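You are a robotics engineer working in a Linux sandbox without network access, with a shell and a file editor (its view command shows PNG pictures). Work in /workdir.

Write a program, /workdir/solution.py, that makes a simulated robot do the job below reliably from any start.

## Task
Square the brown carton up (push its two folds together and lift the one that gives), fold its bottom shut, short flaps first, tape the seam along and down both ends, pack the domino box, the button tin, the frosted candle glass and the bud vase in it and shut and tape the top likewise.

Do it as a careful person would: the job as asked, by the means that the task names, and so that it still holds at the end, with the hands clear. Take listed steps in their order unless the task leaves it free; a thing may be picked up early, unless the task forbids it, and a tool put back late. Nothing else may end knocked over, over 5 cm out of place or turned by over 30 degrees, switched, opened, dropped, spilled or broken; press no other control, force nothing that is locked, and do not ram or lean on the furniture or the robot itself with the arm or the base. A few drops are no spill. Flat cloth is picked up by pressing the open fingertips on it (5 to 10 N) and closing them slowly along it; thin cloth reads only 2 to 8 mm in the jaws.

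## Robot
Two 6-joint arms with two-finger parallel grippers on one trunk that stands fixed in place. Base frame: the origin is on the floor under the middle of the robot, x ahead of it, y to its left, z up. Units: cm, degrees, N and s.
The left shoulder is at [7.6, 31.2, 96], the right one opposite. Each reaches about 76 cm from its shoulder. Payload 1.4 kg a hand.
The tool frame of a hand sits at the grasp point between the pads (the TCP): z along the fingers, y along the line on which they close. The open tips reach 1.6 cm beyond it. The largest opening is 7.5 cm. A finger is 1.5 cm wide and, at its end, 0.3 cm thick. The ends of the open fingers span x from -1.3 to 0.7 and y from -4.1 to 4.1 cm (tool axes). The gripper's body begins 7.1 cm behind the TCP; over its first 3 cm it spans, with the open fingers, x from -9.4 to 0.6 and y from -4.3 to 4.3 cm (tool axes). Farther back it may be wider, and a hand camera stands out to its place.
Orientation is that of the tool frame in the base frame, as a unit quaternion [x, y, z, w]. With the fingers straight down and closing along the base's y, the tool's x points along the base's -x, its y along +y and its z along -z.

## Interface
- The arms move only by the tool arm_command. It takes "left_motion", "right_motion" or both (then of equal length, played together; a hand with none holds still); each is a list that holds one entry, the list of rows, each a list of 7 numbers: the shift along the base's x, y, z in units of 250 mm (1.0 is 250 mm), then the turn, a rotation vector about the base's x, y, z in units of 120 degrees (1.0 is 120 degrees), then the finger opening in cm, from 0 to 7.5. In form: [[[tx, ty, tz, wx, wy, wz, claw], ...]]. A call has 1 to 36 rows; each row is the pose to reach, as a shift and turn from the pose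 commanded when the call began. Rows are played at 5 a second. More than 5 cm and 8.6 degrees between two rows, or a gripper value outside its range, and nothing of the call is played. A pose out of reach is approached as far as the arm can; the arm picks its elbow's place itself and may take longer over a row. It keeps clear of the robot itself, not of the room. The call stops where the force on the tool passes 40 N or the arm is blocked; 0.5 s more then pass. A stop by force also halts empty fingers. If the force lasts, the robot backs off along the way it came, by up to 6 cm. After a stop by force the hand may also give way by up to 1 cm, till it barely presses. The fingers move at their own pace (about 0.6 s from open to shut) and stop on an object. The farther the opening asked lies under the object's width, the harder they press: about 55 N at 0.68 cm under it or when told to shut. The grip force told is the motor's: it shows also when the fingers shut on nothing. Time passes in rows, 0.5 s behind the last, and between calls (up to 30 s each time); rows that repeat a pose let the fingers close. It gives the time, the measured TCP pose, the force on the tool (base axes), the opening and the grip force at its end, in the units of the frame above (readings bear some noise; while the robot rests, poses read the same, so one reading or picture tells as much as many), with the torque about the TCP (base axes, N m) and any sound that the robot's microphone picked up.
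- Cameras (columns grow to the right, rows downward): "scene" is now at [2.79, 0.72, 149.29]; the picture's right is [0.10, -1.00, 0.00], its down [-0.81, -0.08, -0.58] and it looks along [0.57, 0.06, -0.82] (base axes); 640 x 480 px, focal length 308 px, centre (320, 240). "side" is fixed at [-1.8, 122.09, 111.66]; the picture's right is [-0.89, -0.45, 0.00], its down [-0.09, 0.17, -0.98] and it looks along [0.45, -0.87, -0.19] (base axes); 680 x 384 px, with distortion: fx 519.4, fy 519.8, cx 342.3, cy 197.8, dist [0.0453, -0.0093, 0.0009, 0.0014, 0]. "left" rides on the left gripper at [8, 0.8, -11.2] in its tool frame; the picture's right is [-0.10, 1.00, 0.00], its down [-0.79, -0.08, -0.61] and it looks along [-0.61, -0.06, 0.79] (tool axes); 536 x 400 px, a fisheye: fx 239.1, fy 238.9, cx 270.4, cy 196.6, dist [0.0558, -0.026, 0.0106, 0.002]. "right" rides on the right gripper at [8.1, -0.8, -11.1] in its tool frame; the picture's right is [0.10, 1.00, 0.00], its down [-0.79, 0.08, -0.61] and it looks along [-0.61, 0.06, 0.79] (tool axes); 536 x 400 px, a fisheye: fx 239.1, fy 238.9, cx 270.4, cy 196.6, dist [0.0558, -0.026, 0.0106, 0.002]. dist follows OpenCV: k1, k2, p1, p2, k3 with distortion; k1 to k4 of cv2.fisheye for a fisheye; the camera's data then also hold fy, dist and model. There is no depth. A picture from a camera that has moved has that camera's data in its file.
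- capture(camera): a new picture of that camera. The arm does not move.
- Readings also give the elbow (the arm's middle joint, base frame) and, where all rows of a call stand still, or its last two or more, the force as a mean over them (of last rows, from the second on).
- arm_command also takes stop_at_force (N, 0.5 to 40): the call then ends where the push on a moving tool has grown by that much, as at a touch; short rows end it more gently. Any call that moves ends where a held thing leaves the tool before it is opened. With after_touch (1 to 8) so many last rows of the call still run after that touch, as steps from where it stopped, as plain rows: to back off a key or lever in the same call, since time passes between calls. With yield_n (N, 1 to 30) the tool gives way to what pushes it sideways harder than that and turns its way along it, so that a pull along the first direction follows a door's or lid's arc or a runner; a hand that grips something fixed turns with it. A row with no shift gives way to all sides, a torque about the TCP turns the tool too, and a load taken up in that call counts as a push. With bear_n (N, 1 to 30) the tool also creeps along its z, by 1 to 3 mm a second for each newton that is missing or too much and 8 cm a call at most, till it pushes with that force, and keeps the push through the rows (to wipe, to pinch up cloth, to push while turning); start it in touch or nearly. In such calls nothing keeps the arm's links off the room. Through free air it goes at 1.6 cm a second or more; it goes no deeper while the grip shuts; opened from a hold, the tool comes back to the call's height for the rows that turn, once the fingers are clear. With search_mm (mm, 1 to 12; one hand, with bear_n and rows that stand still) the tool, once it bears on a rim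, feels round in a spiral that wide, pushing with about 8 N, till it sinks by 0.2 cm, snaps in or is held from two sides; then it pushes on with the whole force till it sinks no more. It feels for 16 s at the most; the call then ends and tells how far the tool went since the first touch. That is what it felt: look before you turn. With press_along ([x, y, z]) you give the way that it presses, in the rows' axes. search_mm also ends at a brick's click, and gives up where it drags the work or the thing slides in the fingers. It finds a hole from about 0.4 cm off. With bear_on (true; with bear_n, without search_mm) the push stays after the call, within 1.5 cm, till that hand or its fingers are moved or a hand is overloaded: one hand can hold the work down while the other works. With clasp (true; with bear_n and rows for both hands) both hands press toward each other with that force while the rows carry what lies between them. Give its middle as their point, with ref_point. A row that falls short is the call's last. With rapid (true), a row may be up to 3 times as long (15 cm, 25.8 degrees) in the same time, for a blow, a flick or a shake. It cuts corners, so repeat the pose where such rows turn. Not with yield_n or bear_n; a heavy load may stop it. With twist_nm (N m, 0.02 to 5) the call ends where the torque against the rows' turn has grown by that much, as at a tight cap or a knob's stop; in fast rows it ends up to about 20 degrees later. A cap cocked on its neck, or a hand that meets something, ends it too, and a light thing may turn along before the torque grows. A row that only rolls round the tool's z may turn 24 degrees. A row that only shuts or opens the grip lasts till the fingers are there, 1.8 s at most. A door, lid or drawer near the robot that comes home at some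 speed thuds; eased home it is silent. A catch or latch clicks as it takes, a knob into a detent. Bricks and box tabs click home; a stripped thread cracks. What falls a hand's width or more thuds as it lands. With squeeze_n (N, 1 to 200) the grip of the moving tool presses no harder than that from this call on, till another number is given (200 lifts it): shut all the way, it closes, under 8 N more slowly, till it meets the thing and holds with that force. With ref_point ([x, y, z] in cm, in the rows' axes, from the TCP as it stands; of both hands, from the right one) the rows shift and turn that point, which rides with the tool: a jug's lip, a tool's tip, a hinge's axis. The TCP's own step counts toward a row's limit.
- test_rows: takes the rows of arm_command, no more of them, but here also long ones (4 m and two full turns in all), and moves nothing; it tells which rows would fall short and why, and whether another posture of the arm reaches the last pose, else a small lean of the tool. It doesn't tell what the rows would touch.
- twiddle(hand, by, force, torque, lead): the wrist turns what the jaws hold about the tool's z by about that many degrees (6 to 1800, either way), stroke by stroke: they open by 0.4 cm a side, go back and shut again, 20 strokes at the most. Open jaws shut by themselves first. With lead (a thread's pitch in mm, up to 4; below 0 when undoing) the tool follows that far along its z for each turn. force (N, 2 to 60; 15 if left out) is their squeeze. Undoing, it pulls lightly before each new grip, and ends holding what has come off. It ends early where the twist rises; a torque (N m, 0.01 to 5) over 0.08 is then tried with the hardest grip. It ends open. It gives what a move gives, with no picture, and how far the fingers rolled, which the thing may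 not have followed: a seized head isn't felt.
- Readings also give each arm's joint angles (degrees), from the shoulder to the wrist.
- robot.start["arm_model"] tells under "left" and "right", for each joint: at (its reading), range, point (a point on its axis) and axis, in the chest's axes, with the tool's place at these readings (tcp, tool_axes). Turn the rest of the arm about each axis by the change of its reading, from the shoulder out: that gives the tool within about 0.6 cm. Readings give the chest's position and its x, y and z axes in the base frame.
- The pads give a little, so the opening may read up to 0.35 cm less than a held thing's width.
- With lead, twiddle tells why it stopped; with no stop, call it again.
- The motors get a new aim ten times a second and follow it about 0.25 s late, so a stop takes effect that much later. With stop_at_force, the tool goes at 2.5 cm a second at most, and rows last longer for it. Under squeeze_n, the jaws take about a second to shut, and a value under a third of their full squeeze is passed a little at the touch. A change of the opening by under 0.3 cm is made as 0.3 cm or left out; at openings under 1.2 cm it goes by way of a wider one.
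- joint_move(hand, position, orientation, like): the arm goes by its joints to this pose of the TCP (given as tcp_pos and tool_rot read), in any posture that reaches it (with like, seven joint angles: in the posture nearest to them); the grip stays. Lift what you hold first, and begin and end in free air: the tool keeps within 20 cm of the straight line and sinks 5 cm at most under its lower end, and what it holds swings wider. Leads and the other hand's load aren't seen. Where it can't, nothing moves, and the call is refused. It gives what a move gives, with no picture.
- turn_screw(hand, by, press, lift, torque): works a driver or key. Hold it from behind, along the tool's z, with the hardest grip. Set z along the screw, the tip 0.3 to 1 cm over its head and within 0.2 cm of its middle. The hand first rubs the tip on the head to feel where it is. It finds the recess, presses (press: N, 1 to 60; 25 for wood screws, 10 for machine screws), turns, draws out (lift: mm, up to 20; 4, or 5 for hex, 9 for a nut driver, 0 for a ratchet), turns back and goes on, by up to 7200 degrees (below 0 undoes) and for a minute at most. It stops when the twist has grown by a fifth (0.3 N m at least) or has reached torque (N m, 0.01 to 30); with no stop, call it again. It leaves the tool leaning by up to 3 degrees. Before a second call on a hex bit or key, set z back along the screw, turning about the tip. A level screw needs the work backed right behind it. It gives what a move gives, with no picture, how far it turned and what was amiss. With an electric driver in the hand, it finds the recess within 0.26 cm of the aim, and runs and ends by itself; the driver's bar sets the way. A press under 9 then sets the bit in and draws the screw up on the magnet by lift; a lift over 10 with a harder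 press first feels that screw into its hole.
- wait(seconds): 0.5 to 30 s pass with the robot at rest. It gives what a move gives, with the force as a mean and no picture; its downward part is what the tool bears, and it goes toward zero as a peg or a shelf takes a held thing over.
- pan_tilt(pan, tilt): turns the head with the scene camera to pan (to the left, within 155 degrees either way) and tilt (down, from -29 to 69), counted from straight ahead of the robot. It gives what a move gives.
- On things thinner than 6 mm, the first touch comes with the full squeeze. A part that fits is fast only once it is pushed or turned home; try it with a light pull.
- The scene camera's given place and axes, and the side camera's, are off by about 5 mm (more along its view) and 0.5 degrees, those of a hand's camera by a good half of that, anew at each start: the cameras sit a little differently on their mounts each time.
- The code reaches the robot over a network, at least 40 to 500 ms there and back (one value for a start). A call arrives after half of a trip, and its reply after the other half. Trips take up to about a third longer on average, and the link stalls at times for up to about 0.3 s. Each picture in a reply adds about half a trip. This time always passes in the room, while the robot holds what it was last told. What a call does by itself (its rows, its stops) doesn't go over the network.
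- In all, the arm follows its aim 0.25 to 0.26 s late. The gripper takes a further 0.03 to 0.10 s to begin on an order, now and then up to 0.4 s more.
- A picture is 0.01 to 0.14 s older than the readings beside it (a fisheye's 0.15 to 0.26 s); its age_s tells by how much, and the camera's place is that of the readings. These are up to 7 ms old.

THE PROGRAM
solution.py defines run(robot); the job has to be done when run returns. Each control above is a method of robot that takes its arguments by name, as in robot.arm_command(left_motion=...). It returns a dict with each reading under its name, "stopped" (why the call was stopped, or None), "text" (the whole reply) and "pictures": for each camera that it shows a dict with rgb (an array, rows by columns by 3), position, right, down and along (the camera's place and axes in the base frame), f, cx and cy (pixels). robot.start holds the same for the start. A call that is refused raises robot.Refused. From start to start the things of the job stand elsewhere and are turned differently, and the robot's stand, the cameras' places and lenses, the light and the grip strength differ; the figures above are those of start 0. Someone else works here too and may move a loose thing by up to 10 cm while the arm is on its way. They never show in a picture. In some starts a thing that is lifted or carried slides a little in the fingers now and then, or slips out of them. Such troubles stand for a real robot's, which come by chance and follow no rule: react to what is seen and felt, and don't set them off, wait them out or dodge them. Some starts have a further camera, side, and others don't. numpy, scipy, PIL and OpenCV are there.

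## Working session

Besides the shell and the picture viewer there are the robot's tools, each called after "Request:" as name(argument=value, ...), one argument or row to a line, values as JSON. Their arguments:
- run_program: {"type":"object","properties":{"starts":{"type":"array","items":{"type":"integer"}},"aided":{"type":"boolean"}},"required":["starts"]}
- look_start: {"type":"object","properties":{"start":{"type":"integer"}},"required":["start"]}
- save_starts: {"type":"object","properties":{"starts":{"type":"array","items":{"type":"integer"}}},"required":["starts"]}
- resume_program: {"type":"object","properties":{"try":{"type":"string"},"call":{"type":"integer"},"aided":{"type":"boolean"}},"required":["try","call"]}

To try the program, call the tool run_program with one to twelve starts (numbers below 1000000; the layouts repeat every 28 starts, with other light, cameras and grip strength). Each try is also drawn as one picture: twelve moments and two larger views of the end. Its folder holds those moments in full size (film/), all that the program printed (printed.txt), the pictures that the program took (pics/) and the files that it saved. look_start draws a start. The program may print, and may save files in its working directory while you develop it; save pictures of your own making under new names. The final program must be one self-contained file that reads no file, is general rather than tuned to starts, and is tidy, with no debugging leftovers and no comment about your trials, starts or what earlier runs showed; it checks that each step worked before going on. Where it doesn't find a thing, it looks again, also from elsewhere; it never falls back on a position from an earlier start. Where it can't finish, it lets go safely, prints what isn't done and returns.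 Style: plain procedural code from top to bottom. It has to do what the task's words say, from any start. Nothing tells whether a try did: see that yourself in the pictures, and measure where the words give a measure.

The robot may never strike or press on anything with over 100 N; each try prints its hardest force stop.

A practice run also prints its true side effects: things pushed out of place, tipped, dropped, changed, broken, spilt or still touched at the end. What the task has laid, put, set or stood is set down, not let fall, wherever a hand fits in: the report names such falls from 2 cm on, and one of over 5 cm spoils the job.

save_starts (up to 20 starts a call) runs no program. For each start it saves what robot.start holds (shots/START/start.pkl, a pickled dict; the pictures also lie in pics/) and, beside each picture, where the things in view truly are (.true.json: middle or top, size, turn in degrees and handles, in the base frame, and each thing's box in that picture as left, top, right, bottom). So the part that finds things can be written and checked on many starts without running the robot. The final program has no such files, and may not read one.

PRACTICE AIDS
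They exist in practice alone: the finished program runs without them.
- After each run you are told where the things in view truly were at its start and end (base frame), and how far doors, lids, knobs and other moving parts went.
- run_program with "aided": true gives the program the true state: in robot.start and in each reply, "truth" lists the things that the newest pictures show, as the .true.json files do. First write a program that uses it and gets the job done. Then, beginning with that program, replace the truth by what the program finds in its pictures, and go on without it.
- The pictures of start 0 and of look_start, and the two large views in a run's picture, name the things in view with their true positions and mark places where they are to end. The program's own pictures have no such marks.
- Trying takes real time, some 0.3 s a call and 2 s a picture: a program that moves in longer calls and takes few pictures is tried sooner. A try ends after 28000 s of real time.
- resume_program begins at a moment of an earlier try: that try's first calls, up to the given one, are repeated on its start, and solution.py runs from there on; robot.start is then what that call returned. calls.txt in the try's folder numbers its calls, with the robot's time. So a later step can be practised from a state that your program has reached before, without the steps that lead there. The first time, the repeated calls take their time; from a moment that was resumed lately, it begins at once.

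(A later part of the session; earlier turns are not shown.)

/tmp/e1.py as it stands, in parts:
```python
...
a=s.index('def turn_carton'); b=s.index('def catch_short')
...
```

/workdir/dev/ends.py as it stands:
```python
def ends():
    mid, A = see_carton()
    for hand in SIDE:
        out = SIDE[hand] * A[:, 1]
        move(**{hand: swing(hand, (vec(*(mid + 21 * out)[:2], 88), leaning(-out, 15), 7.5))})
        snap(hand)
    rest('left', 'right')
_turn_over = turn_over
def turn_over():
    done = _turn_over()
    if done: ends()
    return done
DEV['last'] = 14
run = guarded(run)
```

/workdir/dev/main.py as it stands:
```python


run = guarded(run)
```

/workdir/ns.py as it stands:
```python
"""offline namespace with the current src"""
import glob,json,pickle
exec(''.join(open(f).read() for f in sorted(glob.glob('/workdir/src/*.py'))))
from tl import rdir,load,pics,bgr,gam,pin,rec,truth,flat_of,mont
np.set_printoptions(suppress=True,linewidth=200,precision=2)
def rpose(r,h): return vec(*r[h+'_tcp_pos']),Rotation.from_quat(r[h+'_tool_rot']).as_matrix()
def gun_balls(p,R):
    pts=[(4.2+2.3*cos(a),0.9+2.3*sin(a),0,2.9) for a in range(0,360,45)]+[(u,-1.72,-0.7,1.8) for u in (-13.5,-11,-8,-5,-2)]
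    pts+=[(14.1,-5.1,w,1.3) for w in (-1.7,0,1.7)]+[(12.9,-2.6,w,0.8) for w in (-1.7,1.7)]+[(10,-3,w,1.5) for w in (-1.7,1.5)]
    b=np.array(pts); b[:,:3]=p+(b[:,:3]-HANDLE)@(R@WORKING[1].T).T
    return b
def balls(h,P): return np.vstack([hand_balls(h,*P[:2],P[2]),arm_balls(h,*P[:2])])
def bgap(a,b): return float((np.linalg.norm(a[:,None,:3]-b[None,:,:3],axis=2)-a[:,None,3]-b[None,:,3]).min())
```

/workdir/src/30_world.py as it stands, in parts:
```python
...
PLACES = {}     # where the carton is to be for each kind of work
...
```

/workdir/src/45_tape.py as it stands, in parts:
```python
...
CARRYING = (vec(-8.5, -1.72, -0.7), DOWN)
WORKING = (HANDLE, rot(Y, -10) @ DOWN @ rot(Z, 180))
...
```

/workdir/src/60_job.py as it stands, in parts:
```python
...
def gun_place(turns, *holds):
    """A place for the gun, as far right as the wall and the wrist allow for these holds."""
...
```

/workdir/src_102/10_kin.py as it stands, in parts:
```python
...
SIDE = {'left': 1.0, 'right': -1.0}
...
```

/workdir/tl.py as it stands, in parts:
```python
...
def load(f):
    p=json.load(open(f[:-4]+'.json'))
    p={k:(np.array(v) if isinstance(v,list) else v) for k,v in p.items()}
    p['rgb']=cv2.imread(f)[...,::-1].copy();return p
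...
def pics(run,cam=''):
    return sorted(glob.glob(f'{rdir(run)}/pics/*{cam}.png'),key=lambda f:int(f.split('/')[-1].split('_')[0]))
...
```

```bash
cd /workdir && grep -E '^    push|^MARK 12' runs/103_start30/log.txt | tr '\n' ' ' | sed 's/  */ /g; s/push//g'; echo; grep -E '^    push|^MARK (11|12|19|20)' runs/102_start30/log.txt | tr '\n' ' ' | sed 's/  */ /g; s/push//g'; echo;  grep -E '^    push|^MARK (11|12|19|20)' runs/102_start5/log.txt | tr '\n' ' ' | sed 's/  */ /g; s/push//g'; sed -n '/^MARK 12 shut_long_flaps  180/,/^MARK 12 shut_long_flaps  199/p' runs/103_start30/log.txt | grep '^#' | cut -c1-200 | sed -n '4,16p'
```

```text
MARK 12 shut_long_flaps 172 t=301 MARK 12 shut_long_flaps 180 t=321  -3.8 2.5  2.5 3.2  8.4 4.0  14.6 4.7  21.7 5.4  22.4 6.9  23.2 8.3  28.2 9.2  39.1 9.4  53.9 9.0  63.9 9.2  81.1 8.6 MARK 12 shut_long_flaps 199 t=348  -4.3 2.5  5.5 2.8  11.6 3.6  18.5 4.2  23.9 5.1  25.2 6.5  25.8 8.0  29.0 9.1  40.5 9.2  59.7 8.2  69.8 8.5 MARK 12 shut_long_flaps 217 t=374 
  26.0 2.2  38.8 2.1  48.1 2.5  54.5 3.2  61.8 3.8  71.2 4.1  84.6 4.0 MARK 11 shut_short_flaps 146 t=256  -3.6 2.4  4.9 2.9  13.9 3.3  22.1 3.8  29.9 4.3  44.5 4.0  58.0 3.8  64.9 4.4  72.6 5.0 MARK 11 shut_short_flaps 162 t=280 MARK 11 shut_short_flaps 167 t=296 MARK 12 shut_long_flaps 168 t=296 MARK 12 shut_long_flaps 176 t=316  -6.5 2.8  -0.5 3.6  6.7 4.2  14.5 4.8  19.6 5.6  22.7 6.8  23.2 8.3  24.3 9.7  25.1 11.2  26.7 12.5  38.8 12.5  61.3 11.2  79.1 10.4 MARK 12 shut_long_flaps 196 t=343  -5.0 2.6  3.6 3.1  10.3 3.7  19.3 4.1  22.1 5.3  23.6 6.7  24.6 8.1  28.0 9.2  40.8 9.1  58.8 8.4  67.6 8.8  83.4 8.3 MARK 12 shut_long_flaps 215 t=370 MARK 19 shut_short_flaps 435 t=790  -0.9 2.1  6.1 2.7  14.6 3.2  24.3 3.5  37.1 3.4  46.3 3.7  57.2 3.9  67.3 4.1  78.8 4.2 MARK 19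 shut_short_flaps 451 t=827  -2.4 2.3  5.9 2.8  14.4 3.2  23.1 3.6  30.3 4.3  42.9 4.2  55.5 4.1  67.2 4.1  79.7 4.1 MARK 19 shut_short_flaps 467 t=851 MARK 19 shut_short_flaps 472 t=867 MARK 19 shut_short_flaps 483 t=890 MARK 20 shut_long_flaps 484 t=890 MARK 20 shut_long_flaps 492 t=932  -1.7 2.2  1.9 3.3  10.0 3.8  17.7 4.3  23.5 5.1  23.8 6.7  24.9 8.1  25.4 9.6  26.3 11.0  27.0 12.5  27.7 14.0  30.0 15.2 MARK 20 shut_long_flaps 510 t=976  9.2 2.0  19.0 2.3  22.4 3.4  23.1 4.9  23.5 6.4  26.3 7.6  26.2 9.1  28.4 10.4  33.6 11.3  35.1 12.7  43.3 13.2  57.9 12.8  64.5 13.5  71.8 14.1 MARK 20 shut_long_flaps 531 t=1021 
  18.7 3.2  26.3 3.7  34.9 4.2  37.3 5.4  41.7 6.4  44.0 7.7  50.1 8.5  57.7 9.0  64.3 9.7  100.6 6.6 MARK 11 shut_short_flaps 142 t=276  -9.5 3.2  1.0 3.4  10.0 3.8  18.9 4.2  28.2 4.5  36.5 5.0  45.3 5.4  56.1 5.6  64.4 6.1  72.0 6.6 MARK 11 shut_short_flaps 159 t=302 MARK 11 shut_short_flaps 164 t=320 MARK 12 shut_long_flaps 165 t=320 MARK 12 shut_long_flaps 173 t=341  -8.9 3.1  -4.6 4.1  1.0 4.9  7.1 5.7  14.1 6.4  24.3 6.6  29.8 7.4  35.7 8.2  39.7 9.3  44.9 10.2  52.4 10.8  63.7 10.8  92.8 8.6 MARK 12 shut_long_flaps 193 t=370  -3.9 2.5  3.3 3.1  8.9 3.9  16.9 4.4  22.3 5.3  25.8 6.4  26.3 7.9  29.8 9.0  40.6 9.2  57.1 8.6  66.4 8.9  76.7 9.1 MARK 12 shut_long_flaps 212 t=398 #184 t=328 | L [47.9  9.  91.3] e[-0.   0.1 -0.4] r[0. 0. 0.] F[-0.  0.  1.] g5.98 | R [ 42.8 -10.1  98.4] e[-0.1 -0.2  0.1] r[-0.  0. -0.] F[ 0.  0. -0.] g3.98  
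#185 t=330 | L [48.   8.7 91.4] e[ 0.5  0.9 -0.6] r[ 2. -0.  1.] F[-1. -1.  1.] g5.98 | R [43.5 -8.5 98.4] e[-0.2 -1.1 -0.2] r[-2.  1. -1.] F[ 0.  2. -0.] g3.98  
#186 t=331 | L [48.1  8.8 91.4] e[ 0.5  0.8 -0.5] r[ 1. -0.  1.] F[-1. -1.  1.] g5.98 | R [43.5 -7.8 98.6] e[-0.5 -1.7 -0.1] r[-3.  2. -2.] F[ 1.  3. -0.] g3.98  
#187 t=332 | L [48.1  8.9 91.4] e[ 0.6  1.2 -0.6] r[ 2. -0.  2.] F[-1. -2.  1.] g5.98 | R [43.6 -7.3 98.7] e[-0.6 -2.2  0. ] r[-4.  2. -2.] F[ 1.  4. -1.] g3.98  
#188 t=332 | L [48.1  8.9 91.4] e[ 0.7  1.5 -0.7] r[ 3. -0.  2.] F[-1. -2.  1.] g5.98 | R [43.8 -6.7 98.5] e[-0.7 -2.5  0. ] r[-4.  2. -2.] F[ 1.  4. -2.] g3.98  
#189 t=333 | L [48.1  8.8 91.4] e[ 0.8  1.8 -0.8] r[ 3. -1.  2.] F[-1. -3.  1.] g5.98 | R [44.1 -6.  98.6] e[-0.6 -2.8  0.4] r[-4.  2. -2.] F[ 1.  5. -3.] g3.98  
#190 t=334 | L [48.   8.8 91.5] e[ 0.9  1.9 -0.8] r[ 3. -1.  2.] F[-1. -3.  1.] g5.98 | R [43.6 -6.2 97.5] e[-1.2 -3.5 -0.2] r[-7.  3. -3.] F[ 2.  6. -2.] g3.98  
#191 t=335 | L [48.   8.8 91.5] e[ 1.1  2.4 -1. ] r[ 4. -1.  3.] F[-1. -4.  1.] g5.98 | R [43.6 -6.2 97.4] e[-1.3 -4.1 -0.1] r[-8.  4. -3.] F[ 2.  7. -2.] g3.98  
#192 t=336 | L [48.   8.8 91.5] e[ 1.3  2.9 -1.1] r[ 5. -1.  3.] F[-2. -5.  1.] g5.98 | R [44.  -5.8 97.3] e[-1.1 -4.4  0. ] r[-9.  3. -4.] F[ 2.  8. -3.] g3.98  
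#193 t=336 | L [48.   8.8 91.5] e[ 1.3  3.  -1.1] r[ 5. -1.  3.] F[-2. -6.  1.] g5.98 | R [44.1 -5.2 96.9] e[-0.8 -4.   0.2] r[-8.  2. -4.] F[ 1.  8. -4.] g3.98  
#194 t=337 | L [48.   8.8 91.5] e[ 1.1  2.5 -1. ] r[ 4. -1.  3.] F[-2. -5.  0.] g5.98 | R [44.3 -4.5 96. ] e[-0.1 -2.9  0.8] r[-5.  0. -3.] F[ 1.  7. -5.] g3.98  
#195 t=339 | L [48.1  8.9 91.5] e[ 0.7  1.6 -0.7] r[ 3. -1.  2.] F[-1. -3.  0.] g5.98 | R [44.4 -4.3 95.2] e[ 0.7 -1.5  2.3] r[-2. -3. -2.] F[ 1.  6. -8.] g3.98  
#196 t=340 | L [48.1  8.9 91.5] e[ 0.5  0.9 -0.4] r[ 1. -0.  1.] F[-1. -1.  0.] g5.98 | R [44.4 -4.1 93.9] e[ 1.4 -0.4  2.8] r[ 1. -5. -1.] F[ 0.  4. -8.] g3.98  
```

```bash
cd /workdir && cat >> dev/ends.py <<'EOF'
_begin = dev_begin
def dev_begin(robot):
    _begin(robot)
    PLACES['gun ready'] = gun_place(range(10, 60, 2), CARRYING, WORKING)
EOF
python build.py dev/ends.py 103_start30 218
```

```text
(no output)
```

Request:
resume_program(
  try="103_start30",
  call=218,
  aided=true,
)

```text
start 30: the program ran to its end; ended at 572 s after 109 calls; force stops 0; side effects: none; picture: runs/104_start30/film.png
truly, at the start (base frame, cm): brown carton middle [45.9, 0.6, 74.2], turned -94.0 degrees; domino box middle [76.9, 38.0, 75.7], turned -177.0 degrees; brown carton inside top [41.4, 0.9, 81.8], turned -94.0 degrees; button tin middle [66.2, 24.9, 75.7], turned 152.0 degrees; frosted candle glass middle [71.4, -9.8, 77.2], turned 155.0 degrees; bud vase middle [73.3, -26.9, 77.6], turned -66.0 degrees; brown carton back bottom flap middle [35.9, -13.7, 75.1], turned to 0.0 degrees (shut 90.0, open 0.0); brown carton front bottom flap middle [37.0, 1.2, 74.2], turned to 0.0 degrees (shut 90.0, open 0.0); brown carton left bottom flap middle [37.6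, 4.7, 74.8], turned to 0.0 degrees (shut 90.0, open 0.0); short shaker middle [42.5, 40.0, 76.7], turned -101.0 degrees; brown carton back wall middle [44.7, -14.4, 75.1], turned to 178.0 degrees (shut 90.0, open 0.0); brown carton left wall middle [46.1, 4.1, 74.8], turned to 2.0 degrees (shut 90.0, open 0.0); tall shaker middle [46.5, 26.0, 78.7], turned -81.0 degrees; brown carton back top flap middle [53.6, -15.0, 75.1], turned to 0.0 degrees (shut 90.0, open 0.0); brown carton front top flap middle [54.7, -0.1, 74.2], turned to 0.0 degrees (shut 90.0, open 0.0); brown carton left top flap middle [54.6, 3.4, 74.8], turned to 0.0 degrees (shut 90.0, open 0.0)
truly, at the end (base frame, cm): brown carton middle [34.9, -4.2, 79.2], turned 90.0 degrees; domino box middle [57.1, 43.1, 75.7], turned 169.0 degrees; brown carton inside top [42.6, -4.3, 74.8], turned 90.0 degrees; button tin middle [57.4, 28.4, 75.7], turned 151.0 degrees; frosted candle glass middle [66.4, -17.7, 77.2], turned 152.0 degrees; bud vase middle [66.3, -31.7, 77.6], turned -97.0 degrees; short shaker middle [42.5, 40.0, 76.7], turned -101.0 degrees; brown carton left top flap middle [42.5, -15.4, 87.7], turned to -0.9 degrees (shut 90.0, open 0.0); red tape gun middle [47.5, -43.9, 76.9], turned 45.0 degrees; tall shaker middle [46.5, 26.0, 78.7], turned -81.0 degrees; brown carton left wall middle [42.5, -15.3, 79.2], turned to 88.7 degrees (shut 90.0, open 0.0); brown carton front top flap middle [35.0, -4.2, 88.1], turned to 1.3 degrees (shut 90.0, open 0.0); brown carton right top flap middle [42.6, 7.0, 87.7], turned to 1.2 degrees (shut 90.0, open 0.0)
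truly, parts that move: brown carton back bottom flap turns from 90 (shut) to 0 (open) degrees: 0 at the start, -1.5 to 90.4 on the way, 90.3 at the end; brown carton front bottom flap turns from 90 (shut) to 0 (open) degrees: 0 at the start, -1.9 to 90.4 on the way, 90.2 at the end; brown carton left bottom flap turns from 90 (shut) to 0 (open) degrees: 0 at the start, 0 to 171.8 on the way, 90 at the end; brown carton back wall turns from 90 (shut) to 0 (open) degrees: 178 at the start, 91.2 to 178 on the way, 91.3 at the end; brown carton left wall turns from 90 (shut) to 0 (open) degrees: 2 at the start, 2 to 88.8 on the way, 88.7 at the end; brown carton back top flap turns from 90 (shut) to 0 (open) degrees: 0 at the start, -0.1 to 3.9 on the way, 0.4 at the end; brown carton front top flap turns from 90 (shut) to 0 (open) degrees: 0 at the start, -0.8 to 5.2 on the way, 1.3 at the end; brown carton left top flap turns from 90 (shut) to 0 (open) degrees: 0 at the start, -5.5 to 1.2 on the way, -0.9 at the end
SystemError: stop
```

```bash
cd /workdir && grep -v '^#' runs/104_start30/log.txt | grep -E 'MARK|held|roller|^tape|Trouble|see ' | cut -c1-150; ./py roll.py 104_start30 219 300 | cut -c1-110 | sed 's/ w \[.*\] tilt/ t/'; cat > t.py <<'EOF'
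from ev import *
ims=[cv2.resize(gam(bgr(load(pics('104_start30',h)[-1])['rgb']),0.8),None,fx=1.2,fy=1.2) for h in SIDE]
cv2.imwrite('v/a.png',np.hstack(ims))
EOF
./py t.py
```

```text
MARK 13 seal  218 t=374
    see 6865/0.98 (1) [46.2  0.  86.6] turn 77.3 shear -2.0 flaps [47.0, 48.0, 88.0, 91.0] ERR [ 0.3  0.2 -0. ] 0.2 max 0.5
MARK 13 seal  232 t=393
    see 6861/0.98 (1) [46.2  0.  86.6] turn 77.7 shear -2.0 flaps [47.0, 48.0, 88.0, 91.0] ERR [ 0.3  0.2 -0. ] 0.6 max 0.5
    see 6885/0.98 (1) [46.1  0.  86.6] turn 77.3 shear -2.0 flaps [47.0, 48.0, 87.0, 90.0] ERR [ 0.3  0.2 -0. ] 0.2 max 0.5
held 8.6 [46.1 -0.1 76.9 -2.  90.  90.  90.  90. ] [-0.1 -0.1 -0.4]
roller [-0.7  0.2] 1.9
MARK aim 247 t=425
MARK half 267 t=450
MARK 13 seal  294 t=512
    see 7209/0.99 7044/0.99 (2) [46.1 -0.6 86.6] turn 79.4 shear -2.0 flaps [89.0, 86.0, 90.0, 90.0] ERR [0.3 0.1 0.1] -0.7 max 0.6
tape 9988888888899998888888899988888999999999999998878
MARK 14 turn_over  296 t=512
    see 7237/0.99 (1) [46.1 -0.6 86.6] turn 79.2 shear -2.0 flaps [89.0, 86.0, 90.0, 90.0] ERR [0.3 0.1 0.1] -0.8 max 0.6
MARK 14 turn_over  309 t=535
    see 7149/0.95 5962/0.25 (2) [44.7 -1.4 85.6] turn -12.3 shear -2.0 flaps [0.0, 0.0, 0.0, 0.0] ERR [0.  0.  0.3] -0.1 max 0.5
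MARK 14 turn_over  320 t=561
    see 8456/0.99 5612/-0.12 (2) [42.9 -4.4 79.1] turn 0.0 shear -2.0 flaps [0.0, -2.0, 1.0, 2.0] ERR [ 0.3 -0.1 -0.1] -0.0 max 0.6
    see 8459/0.99 (1) [43.1 -4.4 79.1] turn -0.2 shear -2.0 flaps [2.0, -2.0, 1.0, 2.0] ERR [ 0.4 -0.1 -0.1] -0.2 max 0.7
245 [-10.5 8.5 80. 0. 0. ] -> [ 0.5 -11.1 9. ]  TRUE [  0.3 -11.6   8.6] t 80  
246 [-10.5 8. 80. 0. 0. ] -> [ 0.3 -11.3 9.1]  TRUE [  0.2 -11.7   8.7] t 79  
248 [-15. 7. 82. 0. 0.] -> [ 0.2 -16.2 8.1]  TRUE [  0.2 -16.6   7.7] t 80  
249 [-14.5 0. 84. 0. 0. ] -> [ -0. -15.1 0.8]  TRUE [  0.2 -15.4   0.4] t 83  
250 [-14.5 -1.2 84. 0. 0. ] -> [ 0.1 -15.2 -0.3]  TRUE [  0.2 -15.7  -0.6] t 83  
251 [-12.6 -1.2 84. 7. 0. ] -> [ -0.3 -11.1 -1.3]  TRUE [ -0.7 -12.4  -1.6] t 85  
252 [-12.6 -0.2 84. 7. 0. ] -> [ -0.3 -10.9 -0.4]  TRUE [ -0.6 -12.6  -0.9] t 85  
253 [-12.6 0.8 84. 7. 0. ] -> [ -0.1 -10.9 1.7]  TRUE [ -0.4 -12.5   1.2] t 85 ['rip'] 
254 [-12.6 1.8 84. 7. 0. ] -> [ -0.2 -10.8 2. ]  TRUE [ -0.4 -12.7   1.5] t 85 ['rip'] 
255 [-12.6 2.8 84. 7. 0. ] -> [ -0.1 -10.8 3.1]  TRUE [ -0.3 -12.5   2.8] t 85  
256 [-12.6 2.8 83. 1.5 0. ] -> [ -0. -11.7 2.5]  TRUE [  0.1 -12.6   2.2] t 85  
257 [-12.6 3.6 83. 1.5 0. ] -> [ -0. -11.7 3.3]  TRUE [  0.  -12.8   3. ] t 84  
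258 [-12.6 4.4 83. 1.5 0. ] -> [ 0. -11.7 4.5]  TRUE [  0.1 -12.6   4.3] t 84  
259 [-12.6 5.2 83. 1.5 0. ] -> [ 0.1 -11.6 5.3]  TRUE [ -0.  -12.6   5.2] t 84  
260 [-12.6 6. 83. 1.5 0. ] -> [ 0. -11.5 5.9]  TRUE [ -0.  -12.3   5.9] t 85  
261 [-9.6 6.9 80. 0. 0.5] -> [ 0.6 -10. 6.9]  TRUE [  0.5 -10.2   6.5] t 79 ['rip'] 
262 [-9.6 6.9 80. 0. 0.5] -> [ 0.4 -10.1 6.9]  TRUE [  0.3 -10.    6.6] t 79  
263 [-9.6 6.9 80. 0. 0.5] -> [ 0.3 -9.8 6.9]  TRUE [  0.2 -10.    6.6] t 78  
264 [-9.4 6.7 77. 0. 4. ] -> [-0.2 -9.3 6.7]  TRUE [-0.2 -9.3  6.5] t 76  
265 [-9.2 6.7 75. 0. 8. ] -> [-0.6 -8.5 6.5]  TRUE [-0.8 -8.8  6.5] t 75 ['rip'] 
266 [-6. 6.7 73. 0. 9. ] -> [-0.2 -6.4 6.5]  TRUE [-0.5 -6.7  6.5] t 72 ['rip'] 
267 [-3. 6.7 72. 0. 9. ] -> [-0.1 -3.3 6.5]  TRUE [-0.2 -3.6  6.5] t 70 ['rip'] 
271 [ 3. 6.7 55. 0. 9. ] -> [-0.4 3.2 6.5]  TRUE [-0.3  2.7  6.5] t 53 ['rip, rip'] 
272 [ 7. 6.7 46. 0. 9. ] -> [-0.2 7.1 6.4]  TRUE [-0.3  6.5  6.4] t 44 ['rip'] 
273 [10.8 6.7 41. 0. 9. ] -> [-0.2 10.7 6.4]  TRUE [-0.4 10.   6.3] t 39 ['rip'] 
274 [12.8 6.7 40. 0. 2. ] -> [ 0.1 13.7 5.8]  TRUE [-0.5 13.4  5.3] t 40  
275 [14.2 6.7 38. 0. 0. ] -> [ 1.2 14.5 8. ]  TRUE [ 0.6 14.1  7.5] t 36  
276 [14.2 3.8 38. 0. 0. ] -> [ 0.2 14.1 4.6]  TRUE [-0.3 14.   4.1] t 36  
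277 [13.4 3.6 38. 0. 0. ] -> [ 0.4 13.3 4.2]  TRUE [-0.2 13.   3.9] t 35  
278 [12.6 3.6 38. -7. 0. ] -> [-0.5 12.1 4.4]  TRUE [-0.2 12.6  3.8] t 35 ['rip'] 
279 [12.6 1.5 41. -7. 0. ] -> [-0.3 12. 1.7]  TRUE [ 0.  12.6  1.1] t 38 ['rip'] 
280 [12.6 0.2 41. -7. 0. ] -> [-0.2 12. 0.2]  TRUE [ 0.3 12.5 -0.3] t 38  
281 [12.6 0.3 46. -6. 0. ] -> [-0.1 11.9 0. ]  TRUE [ 0.1 12.5 -0.6] t 43  
282 [12.6 0.3 51. -6. 0. ] -> [ 0.1 11.9 0.1]  TRUE [ 0.2 12.7 -0.8] t 49 ['snap'] 
```

View /workdir/v/a.png

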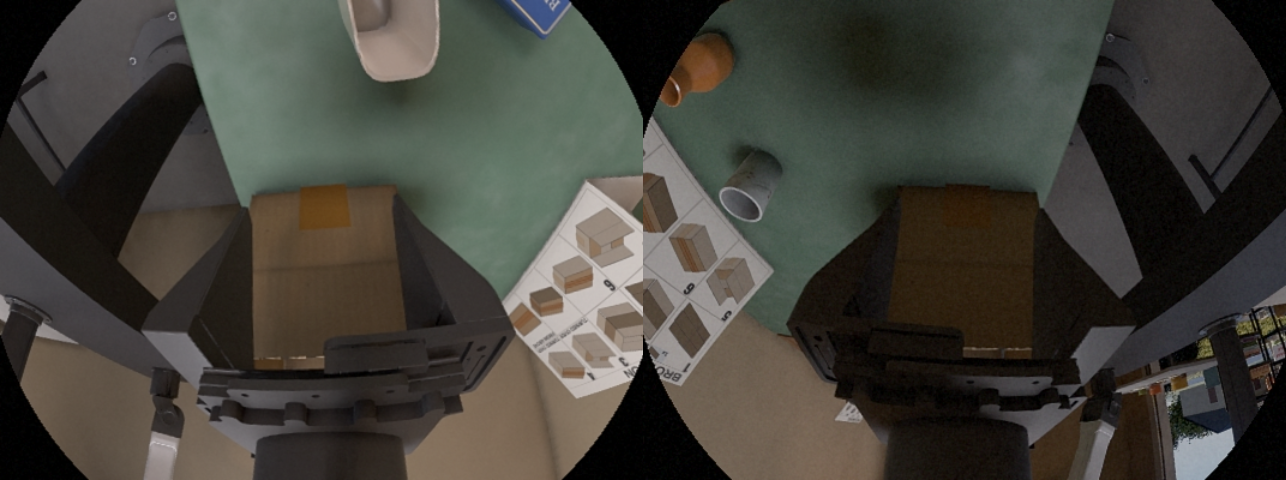

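```bash
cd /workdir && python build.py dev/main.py
```

```text
(no output)
```

Request:
run_program(
  starts=[31,5,40,44],
  aided=true,
)

```text
start 31: the program ran to its end; ended at 1202 s after 686 calls; force stops 1, the hardest at 60 N; side effects: none; picture: runs/105_start31/film.png
truly, at the start (base frame, cm): brown carton middle [34.5, 5.5, 74.2], turned -90.0 degrees; domino box middle [55.8, 20.7, 75.7], turned -171.0 degrees; brown carton inside top [30.0, 5.5, 81.8], turned -90.0 degrees; button tin middle [54.7, 30.5, 75.7], turned 125.0 degrees; frosted candle glass middle [54.8, -4.5, 77.2], turned -79.0 degrees; bud vase middle [51.6, -26.7, 77.6], turned -38.0 degrees; brown carton back wall middle [34.5, -9.5, 75.1], turned to 178.0 degrees (shut 90.0, open 0.0); short shaker middle [27.5, 40.0, 76.7], turned -101.0 degrees; brown carton back bottom flap middle [25.6, -9.5, 75.1], turned to 0.0 degrees (shut 90.0, open 0.0); brown carton back top flap middle [43.4, -9.5, 75.1], turned to 0.0 degrees (shut 90.0, open 0.0); brown carton front bottom flap middle [25.6, 5.5, 74.2], turned to 0.0 degrees (shut 90.0, open 0.0); tall shaker middle [31.5, 26.0, 78.7], turned -81.0 degrees; brown carton left wall middle [34.5, 9.0, 74.8], turned to 2.0 degrees (shut 90.0, open 0.0); brown carton left bottom flap middle [26.0, 9.0, 74.8], turned to 0.0 degrees (shut 90.0, open 0.0); brown carton front top flap middle [43.4, 5.5, 74.2], turned to 0.0 degrees (shut 90.0, open 0.0); brown carton left top flap middle [43.0, 9.0, 74.8], turned to 0.0 degrees (shut 90.0, open 0.0)
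truly, at the end (base frame, cm): brown carton middle [49.0, 5.0, 86.6], turned -5.0 degrees; domino box middle [43.4, 42.9, 75.7], turned 174.0 degrees; brown carton inside top [49.7, 12.7, 91.1], turned -5.0 degrees; button tin middle [54.7, 30.5, 75.7], turned 125.0 degrees; frosted candle glass middle [64.1, -49.8, 77.2], turned -164.0 degrees; bud vase middle [67.6, -32.4, 77.6], turned -130.0 degrees; short shaker middle [27.5, 40.0, 76.7], turned -101.0 degrees; tall shaker middle [31.5, 26.0, 78.7], turned -81.0 degrees; red tape gun middle [38.8, -40.1, 76.9], turned 9.0 degrees; brown carton left bottom flap middle [42.5, 13.3, 91.1], turned to 93.1 degrees (shut 90.0, open 0.0); brown carton left wall middle [38.7, 13.7, 86.6], turned to 89.0 degrees (shut 90.0, open 0.0); brown carton back wall middle [50.7, 20.3, 86.6], turned to 91.0 degrees (shut 90.0, open 0.0); brown carton back bottom flap middle [50.3, 16.5, 91.7], turned to 90.6 degrees (shut 90.0, open 0.0); brown carton left top flap middle [38.6, 13.7, 78.2], turned to -1.1 degrees (shut 90.0, open 0.0); brown carton back top flap middle [50.7, 20.4, 77.8], turned to -1.0 degrees (shut 90.0, open 0.0); brown carton front bottom flap middle [49.4, 8.8, 91.7], turned to 90.4 degrees (shut 90.0, open 0.0)
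truly, parts that move: brown carton back wall turns from 90 (shut) to 0 (open) degrees: 178 at the start, 54.9 to 178 on the way, 91 at the end; brown carton back bottom flap turns from 90 (shut) to 0 (open) degrees: 0 at the start, -5.8 to 90.6 on the way, 90.6 at the end; brown carton back top flap turns from 90 (shut) to 0 (open) degrees: 0 at the start, -7 to 8.3 on the way, -1 at the end; brown carton front bottom flap turns from 90 (shut) to 0 (open) degrees: 0 at the start, -7 to 90.5 on the way, 90.4 at the end; brown carton left wall turns from 90 (shut) to 0 (open) degrees: 2 at the start, 2 to 125.1 on the way, 89 at the end; brown carton left bottom flap turns from 90 (shut) to 0 (open) degrees: 0 at the start, -1.1 to 172 on the way, 93.1 at the end; brown carton front top flap turns from 90 (shut) to 0 (open) degrees: 0 at the start, -1.7 to 10.1 on the way, 1.5 at the end; brown carton left top flap turns from 90 (shut) to 0 (open) degrees: 0 at the start, -1.4 to 0 on the way, -1.1 at the end
make_room t=94: the frosted candle glass is not where it was
shut_long_flaps t=465: a flap is stuck
seal t=575: the flaps do not lie shut
seal t=638: the flaps do not lie shut
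seal t=700: the flaps do not lie shut
seal t=761: the flaps do not lie shut
seal t=884: the roller has left the seam
seal t=1009: the roller has left the seam
seal t=1135: the roller has left the seam
GAVE UP seal

start 5: the program ran to its end; ended at 1265 s after 651 calls; force stops 0; side effects: none; picture: runs/105_start5/film.png
truly, at the start (base frame, cm): brown carton middle [40.0, 0.5, 74.2], turned -64.0 degrees; domino box middle [59.5, 24.2, 75.7], turned 39.0 degrees; brown carton inside top [35.9, -1.4, 81.8], turned -64.0 degrees; button tin middle [51.2, 42.5, 75.7], turned -45.0 degrees; frosted candle glass middle [64.0, 0.1, 77.2], turned 93.0 degrees; bud vase middle [61.6, -25.0, 77.6], turned 88.0 degrees; tall shaker middle [41.5, 26.0, 78.7], turned -81.0 degrees; brown carton back bottom flap middle [38.5, -16.8, 75.1], turned to 0.0 degrees (shut 90.0, open 0.0); brown carton front bottom flap middle [31.9, -3.3, 74.2], turned to 0.0 degrees (shut 90.0, open 0.0); brown carton left bottom flap middle [30.8, 0.0, 74.8], turned to 0.0 degrees (shut 90.0, open 0.0); brown carton left wall middle [38.4, 3.7, 74.8], turned to 2.0 degrees (shut 90.0, open 0.0); brown carton back wall middle [46.5, -13.0, 75.1], turned to 178.0 degrees (shut 90.0, open 0.0); brown carton left top flap middle [46.1, 7.4, 74.8], turned to 0.0 degrees (shut 90.0, open 0.0); brown carton front top flap middle [48.0, 4.4, 74.2], turned to 0.0 degrees (shut 90.0, open 0.0); short shaker middle [37.5, 40.0, 76.7], turned -101.0 degrees; brown carton back top flap middle [54.5, -9.1, 75.1], turned to 0.0 degrees (shut 90.0, open 0.0)
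truly, at the end (base frame, cm): brown carton middle [43.7, -9.3, 86.6], turned -16.0 degrees; domino box middle [58.6, 30.7, 75.7], turned -24.0 degrees; brown carton inside top [45.8, -1.9, 91.1], turned -16.0 degrees; button tin middle [51.2, 42.5, 75.7], turned -45.0 degrees; frosted candle glass middle [64.0, 0.1, 77.2], turned 93.0 degrees; bud vase middle [68.0, -26.3, 77.6], turned 32.0 degrees; short shaker middle [37.5, 40.0, 76.7], turned -101.0 degrees; tall shaker middle [41.5, 26.0, 78.7], turned -81.0 degrees; red tape gun middle [50.6, -41.8, 76.9], turned 11.0 degrees; brown carton front bottom flap middle [44.7, -5.6, 91.7], turned to 90.3 degrees (shut 90.0, open 0.0); brown carton back wall middle [48.3, 5.4, 86.6], turned to 91.7 degrees (shut 90.0, open 0.0)
truly, parts that move: brown carton back bottom flap turns from 90 (shut) to 0 (open) degrees: 0 at the start, -3.8 to 90.3 on the way, 90.3 at the end; brown carton front bottom flap turns from 90 (shut) to 0 (open) degrees: 0 at the start, -7.3 to 90.3 on the way, 90.3 at the end; brown carton left bottom flap turns from 90 (shut) to 0 (open) degrees: 0 at the start, -1.2 to 170.5 on the way, 90.3 at the end; brown carton left wall turns from 90 (shut) to 0 (open) degrees: 2 at the start, 2 to 132.5 on the way, 88.3 at the end; brown carton back wall turns from 90 (shut) to 0 (open) degrees: 178 at the start, 47.5 to 178 on the way, 91.7 at the end; brown carton left top flap turns from 90 (shut) to 0 (open) degrees: 0 at the start, -0.3 to 0 on the way, -0.3 at the end; brown carton front top flap turns from 90 (shut) to 0 (open) degrees: 0 at the start, -0.4 to 6.1 on the way, 1.7 at the end; brown carton back top flap turns from 90 (shut) to 0 (open) degrees: 0 at the start, -2.2 to 12.7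 on the way, -0.5 at the end
make_room t=49: stopped in row 3 (left hand): the held thing left the tool; the comman
seal t=551: the roller has left the seam
seal t=692: the roller has left the seam
seal t=811: the roller has left the seam
seal t=952: the roller has left the seam
seal t=1074: the roller has left the seam
seal t=1213: the roller has left the seam
GAVE UP seal

start 40: the program ran to its end; ended at 1164 s after 597 calls; force stops 0; side effects: none; picture: runs/105_start40/film.png
truly, at the start (base frame, cm): brown carton middle [47.5, -5.3, 74.2], turned -76.0 degrees; domino box middle [63.3, 32.9, 75.7], turned -40.0 degrees; brown carton inside top [43.2, -6.4, 81.8], turned -76.0 degrees; button tin middle [60.3, 17.9, 75.7], turned -137.0 degrees; frosted candle glass middle [71.1, -24.0, 77.2], turned -95.0 degrees; bud vase middle [70.8, -14.0, 77.6], turned -142.0 degrees; short shaker middle [42.5, 35.0, 76.7], turned -101.0 degrees; brown carton right bottom flap middle [44.0, -25.3, 74.4], turned to -0.0 degrees (shut 90.0, open 0.0); tall shaker middle [46.5, 21.0, 78.7], turned -81.0 degrees; brown carton back bottom flap middle [42.7, -22.0, 75.1], turned to 0.0 degrees (shut 90.0, open 0.0); red tape gun middle [54.9, -45.8, 76.9], turned 6.0 degrees; brown carton back wall middle [51.3, -19.8, 75.1], turned to 178.0 degrees (shut 90.0, open 0.0)
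truly, at the end (base frame, cm): brown carton middle [47.3, -9.4, 86.6], turned -1.0 degrees; domino box middle [59.2, 28.1, 75.7], turned -1.0 degrees; brown carton inside top [47.5, -1.8, 91.1], turned -1.0 degrees; button tin middle [51.5, 43.4, 75.7], turned 174.0 degrees; frosted candle glass middle [71.1, -24.0, 77.2], turned -95.0 degrees; bud vase middle [70.8, -14.0, 77.6], turned -142.0 degrees; short shaker middle [42.5, 35.0, 76.7], turned -101.0 degrees; tall shaker middle [46.5, 21.0, 78.7], turned -81.0 degrees; red tape gun middle [55.3, -45.6, 76.9], turned 7.0 degrees; brown carton front bottom flap middle [47.4, -5.6, 91.7], turned to 90.3 degrees (shut 90.0, open 0.0); brown carton back wall middle [47.8, 5.9, 86.6], turned to 90.9 degrees (shut 90.0, open 0.0); brown carton left bottom flap middle [40.2, -1.7, 91.3], turned to 90.0 degrees (shut 90.0, open 0.0)
truly, parts that move: brown carton right bottom flap turns from 90 (shut) to 0 (open) degrees: -0 at the start, -3.2 to 161.2 on the way, 90 at the end; brown carton back bottom flap turns from 90 (shut) to 0 (open) degrees: 0 at the start, -7.7 to 90.3 on the way, 90.3 at the end; brown carton back wall turns from 90 (shut) to 0 (open) degrees: 178 at the start, 50.7 to 178 on the way, 90.9 at the end; brown carton front bottom flap turns from 90 (shut) to 0 (open) degrees: 0 at the start, -7.5 to 90.3 on the way, 90.3 at the end; brown carton left bottom flap turns from 90 (shut) to 0 (open) degrees: 0 at the start, -0.6 to 169.2 on the way, 90 at the end; brown carton left wall turns from 90 (shut) to 0 (open) degrees: 2 at the start, 2 to 129.3 on the way, 89.1 at the end; brown carton left top flap turns from 90 (shut) to 0 (open) degrees: 0 at the start, -1.4 to 0 on the way, -1.2 at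 the end; brown carton front top flap turns from 90 (shut) to 0 (open) degrees: 0 at the start, -0.9 to 5.2 on the way, 0.9 at the end
make_room t=48: stopped in row 5 (left hand): the held thing left the tool; the comman
make_room t=67: stopped in row 1 (left hand): the held thing left the tool; the comman
seal t=472: the roller has left the seam
seal t=587: the roller has left the seam
seal t=695: the roller has left the seam
seal t=827: the roller has left the seam
seal t=910: the flaps do not lie shut
seal t=972: the flaps do not lie shut
seal t=1053: the flaps do not lie shut
seal t=1115: the flaps do not lie shut
GAVE UP seal

start 44: the program ran to its end; ended at 676 s after 337 calls; force stops 0; side effects: none; picture: runs/105_start44/film.png
truly, at the start (base frame, cm): domino box middle [47.6, 49.4, 75.7], turned 21.0 degrees; brown carton inside top [35.0, 5.5, 81.8], turned -90.0 degrees; button tin middle [60.1, -0.5, 75.7], turned -79.0 degrees; frosted candle glass middle [48.5, -28.7, 77.2], turned 81.0 degrees; bud vase middle [58.4, -19.9, 77.6], turned 131.0 degrees; brown carton left bottom flap middle [31.0, 9.0, 74.8], turned to 0.0 degrees (shut 90.0, open 0.0); tall shaker middle [36.5, 26.0, 78.7], turned -81.0 degrees; brown carton front bottom flap middle [30.6, 5.5, 74.2], turned to 0.0 degrees (shut 90.0, open 0.0); brown carton left wall middle [39.5, 9.0, 74.8], turned to 2.0 degrees (shut 90.0, open 0.0); brown carton left top flap middle [48.0, 9.0, 74.8], turned to 0.0 degrees (shut 90.0, open 0.0); brown carton front top flap middle [48.4, 5.5, 74.2], turned to 0.0 degrees (shut 90.0, open 0.0); brown carton back bottom flap middle [30.6, -9.5, 75.1], turned to 0.0 degrees (shut 90.0, open 0.0); red tape gun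 middle [44.9, -40.8, 76.9], turned 6.0 degrees; brown carton back wall middle [39.5, -9.5, 75.1], turned to 178.0 degrees (shut 90.0, open 0.0); short shaker middle [32.5, 40.0, 76.7], turned -101.0 degrees; brown carton right bottom flap middle [31.0, -13.0, 74.4], turned to -0.0 degrees (shut 90.0, open 0.0)
truly, at the end (base frame, cm): brown carton middle [39.8, -13.6, 86.6], turned -18.0 degrees; domino box middle [47.6, 49.4, 75.7], turned 21.0 degrees; brown carton inside top [42.2, -6.3, 91.1], turned -18.0 degrees; button tin middle [57.3, 31.0, 75.7], turned 2.0 degrees; frosted candle glass middle [64.1, -32.0, 77.2], turned 23.0 degrees; bud vase middle [64.4, -47.2, 77.6], turned 63.0 degrees; short shaker middle [32.5, 40.0, 76.7], turned -101.0 degrees; tall shaker middle [36.5, 26.0, 78.7], turned -81.0 degrees; red tape gun middle [44.9, -41.0, 76.9], turned 7.0 degrees; brown carton front bottom flap middle [41.0, -10.0, 91.7], turned to 90.4 degrees (shut 90.0, open 0.0); brown carton left bottom flap middle [35.4, -4.2, 91.2], turned to 92.1 degrees (shut 90.0, open 0.0); brown carton right bottom flap middle [49.5, -8.6, 90.9], turned to 96.0 degrees (shut 90.0, open 0.0); brown carton front top flap middle [39.9, -13.5, 77.8], turned to 1.6 degrees (shut 90.0, open 0.0); brown carton back wall middle [45.0, 0.8, 86.6], turned to 91.6 degrees (shut 90.0, open 0.0); brown carton left wall middle [31.8, -2.9, 86.6], turned to 88.4 degrees (shut 90.0, open 0.0); brown carton back bottom flap middle [43.8, -2.8, 91.7], turned to 90.5 degrees (shut 90.0, open 0.0)
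truly, parts that move: brown carton left bottom flap turns from 90 (shut) to 0 (open) degrees: 0 at the start, 0 to 165.6 on the way, 92.1 at the end; brown carton front bottom flap turns from 90 (shut) to 0 (open) degrees: 0 at the start, -8.5 to 90.4 on the way, 90.4 at the end; brown carton left wall turns from 90 (shut) to 0 (open) degrees: 2 at the start, 2 to 127.5 on the way, 88.4 at the end; brown carton left top flap turns from 90 (shut) to 0 (open) degrees: 0 at the start, -1.4 to 0 on the way, -1.2 at the end; brown carton front top flap turns from 90 (shut) to 0 (open) degrees: 0 at the start, -2.7 to 5.1 on the way, 1.6 at the end; brown carton back bottom flap turns from 90 (shut) to 0 (open) degrees: 0 at the start, -7.3 to 90.6 on the way, 90.5 at the end; brown carton back wall turns from 90 (shut) to 0 (open) degrees: 178 at the start, 52.5 to 178 on the way, 91.6 at the end; brown carton right bottom flap turns from 90 (shut) to 0 (open) degrees: -0 at the start, -0 to 172 on the way, 96 at the end
open_carton t=298: a pose was out of reach
seal t=588: a pose was out of reach
GAVE UP seal
move_gun t=620: a pose was out of reach
```

```bash
cd /workdir; for s in 31 5 40 44; do echo == $s; grep -v '^#' runs/105_start$s/log.txt | grep -E 'MARK 13|held|roller|^tape|Trouble|^IN|hand sees tape' | cut -c1-110 | head -24; done
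```

```text
== 31
hand sees tape gun 7.5 [ 0.6 -1.1] 0.0
IN make_room:1488 <genexpr>:1488
Trouble: the frosted candle glass is not where it was
IN shut_long_flaps:1578
Trouble: a flap is stuck
MARK 13 seal  313 t=501
hand sees tape gun 7.5 [ 0.3 -1.4] 0.0
MARK 13 seal  327 t=522
hand sees tape gun 7.0 [ 0.3 -1.4] -1.5
MARK 13 seal  341 t=541
hand sees tape gun 6.1 [ 0.1 -2.3] -1.5
held 4.4 [50.  -8.8 87.8 -2.  90.  80.2 90.  90. ] [2.1 4.  2.4]
IN 
Trouble: the flaps do not lie shut
MARK 13 seal  366 t=606
hand sees tape gun 5.9 [ 0.1 -2.3] -1.5
held 4.2 [51.1 -0.6 96.1 -2.  90.  90.  90.  90. ] [1.5 5.9 9.2]
IN 
Trouble: the flaps do not lie shut
Trouble: stopped in row 2 (left hand): the force on the tool passed its limit at 60 N (the readings are from a
MARK 13 seal  392 t=667
hand sees tape gun 5.9 [ 0.3 -2.3] -0.8
held 4.2 [50.3  7.7 90.4 -2.  91.5 90.  90.  90. ] [-0.2  6.  -3. ]
IN 
== 5
hand sees tape gun 6.3 [ 0.4 -0.1] -3.8
IN make_room:1488 <genexpr>:1488 shift:1334 rise:731
Trouble: stopped in row 3 (left hand): the held thing left the tool; the commanded pose is now the measured on
MARK 13 seal  228 t=422
hand sees tape gun 5.8 [1.  0.3] -3.8
MARK 13 seal  242 t=442
hand sees tape gun 6.3 [ 1.1 -0.4] -5.2
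MARK 13 seal  256 t=463
hand sees tape gun 5.3 [ 1.2 -0.3] -5.2
held 9.2 [45.6 -1.6 72.1 -3.9 93.8 90.  90.  90. ] [ 0.1  0.  -1.1]
roller [0.7 1.7] 8.5
IN seal:1593
Trouble: the roller has left the seam
MARK 13 seal  313 t=582
hand sees tape gun 6.2 [ 1.1 -0.2] -6.0
MARK 13 seal  327 t=603
hand sees tape gun 5.3 [ 1.1 -0.1] -6.0
held 9.2 [45.5 -1.8 73.2 -3.9 90.  90.  90.  90. ] [ 0.  -0.1  0.4]
roller [1.8 1.6] 8.1
IN seal:1593
Trouble: the roller has left the seam
MARK 13 seal  384 t=723
hand sees tape gun 5.1 [ 1.2 -0.1] -6.0
held 9.0 [45.6 -1.9 73.  -3.9 90.  90.  90.  90. ] [ 0.1 -0.2 -0.2]
== 40
hand sees tape gun 7.3 [-0.8  0. ] -1.5
IN make_room:1488 <genexpr>:1488 shift:1334 rise:732
Trouble: stopped in row 5 (left hand): the held thing left the tool; the commanded pose is now the measured on
IN make_room:1488 <genexpr>:1488 shift:1334 rise:732
Trouble: stopped in row 1 (left hand): the held thing left the tool; the commanded pose is now the measured on
MARK 13 seal  212 t=374
hand sees tape gun 6.9 [-0.5  0.4] 0.0
MARK 13 seal  226 t=394
hand sees tape gun 4.6 [0.  0.2] -2.2
held 6.3 [46.8  0.9 85.2 -2.  91.5 93.  90.  90. ] [1.1 1.1 4.5]
roller [0.4 0.4] 2.8
IN seal:1593
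Trouble: the roller has left the seam
MARK 13 seal  278 t=501
hand sees tape gun 4.6 [0.1 0.2] -1.5
held 6.8 [46.5 -0.1 84.8 -2.  89.2 85.5 90.  90. ] [ 0.1 -0.9 -0.6]
roller [ 1.  -1.9] 3.3
IN seal:1593
Trouble: the roller has left the seam
MARK 13 seal  335 t=618
hand sees tape gun 4.6 [-0.1  0.1] -3.0
held 6.9 [46.8 -0.7 84.8 -2.  90.  90.  90.  90. ] [ 0.2 -0.9 -1.3]
roller [0.1 0.2] 2.0
IN seal:1593
== 44
hand sees tape gun 7.5 [0.1 0.4] 0.0
IN open_carton:1531 fold_first:984 grip:282
Trouble: a pose was out of reach
MARK 13 seal  219 t=438
hand sees tape gun 7.1 [0.  0.3] 0.0
MARK 13 seal  233 t=461
hand sees tape gun 6.7 [0.  0.4] 0.0
MARK 13 seal  247 t=483
hand sees tape gun 4.8 [-0.2 -0.4] -2.2
held 8.1 [44.2 -1.7 75.1 -2.  91.5 90.  90.  90. ] [ 0.  -0.2 -1.5]
roller [-0.1 -2. ] 2.5
IN seal:1593 tape:1233
Trouble: a pose was out of reach
Trouble: a pose was out of reach
Trouble: a pose was out of reach
Trouble: a pose was out of reach
Trouble: a pose was out of reach
Trouble: a pose was out of reach
Trouble: a pose was out of reach
Trouble: a pose was out of reach
Trouble: a pose was out of reach
Trouble: a pose was out of reach
IN move_gun:1468 look_for:658
Trouble: a pose was out of reach
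```

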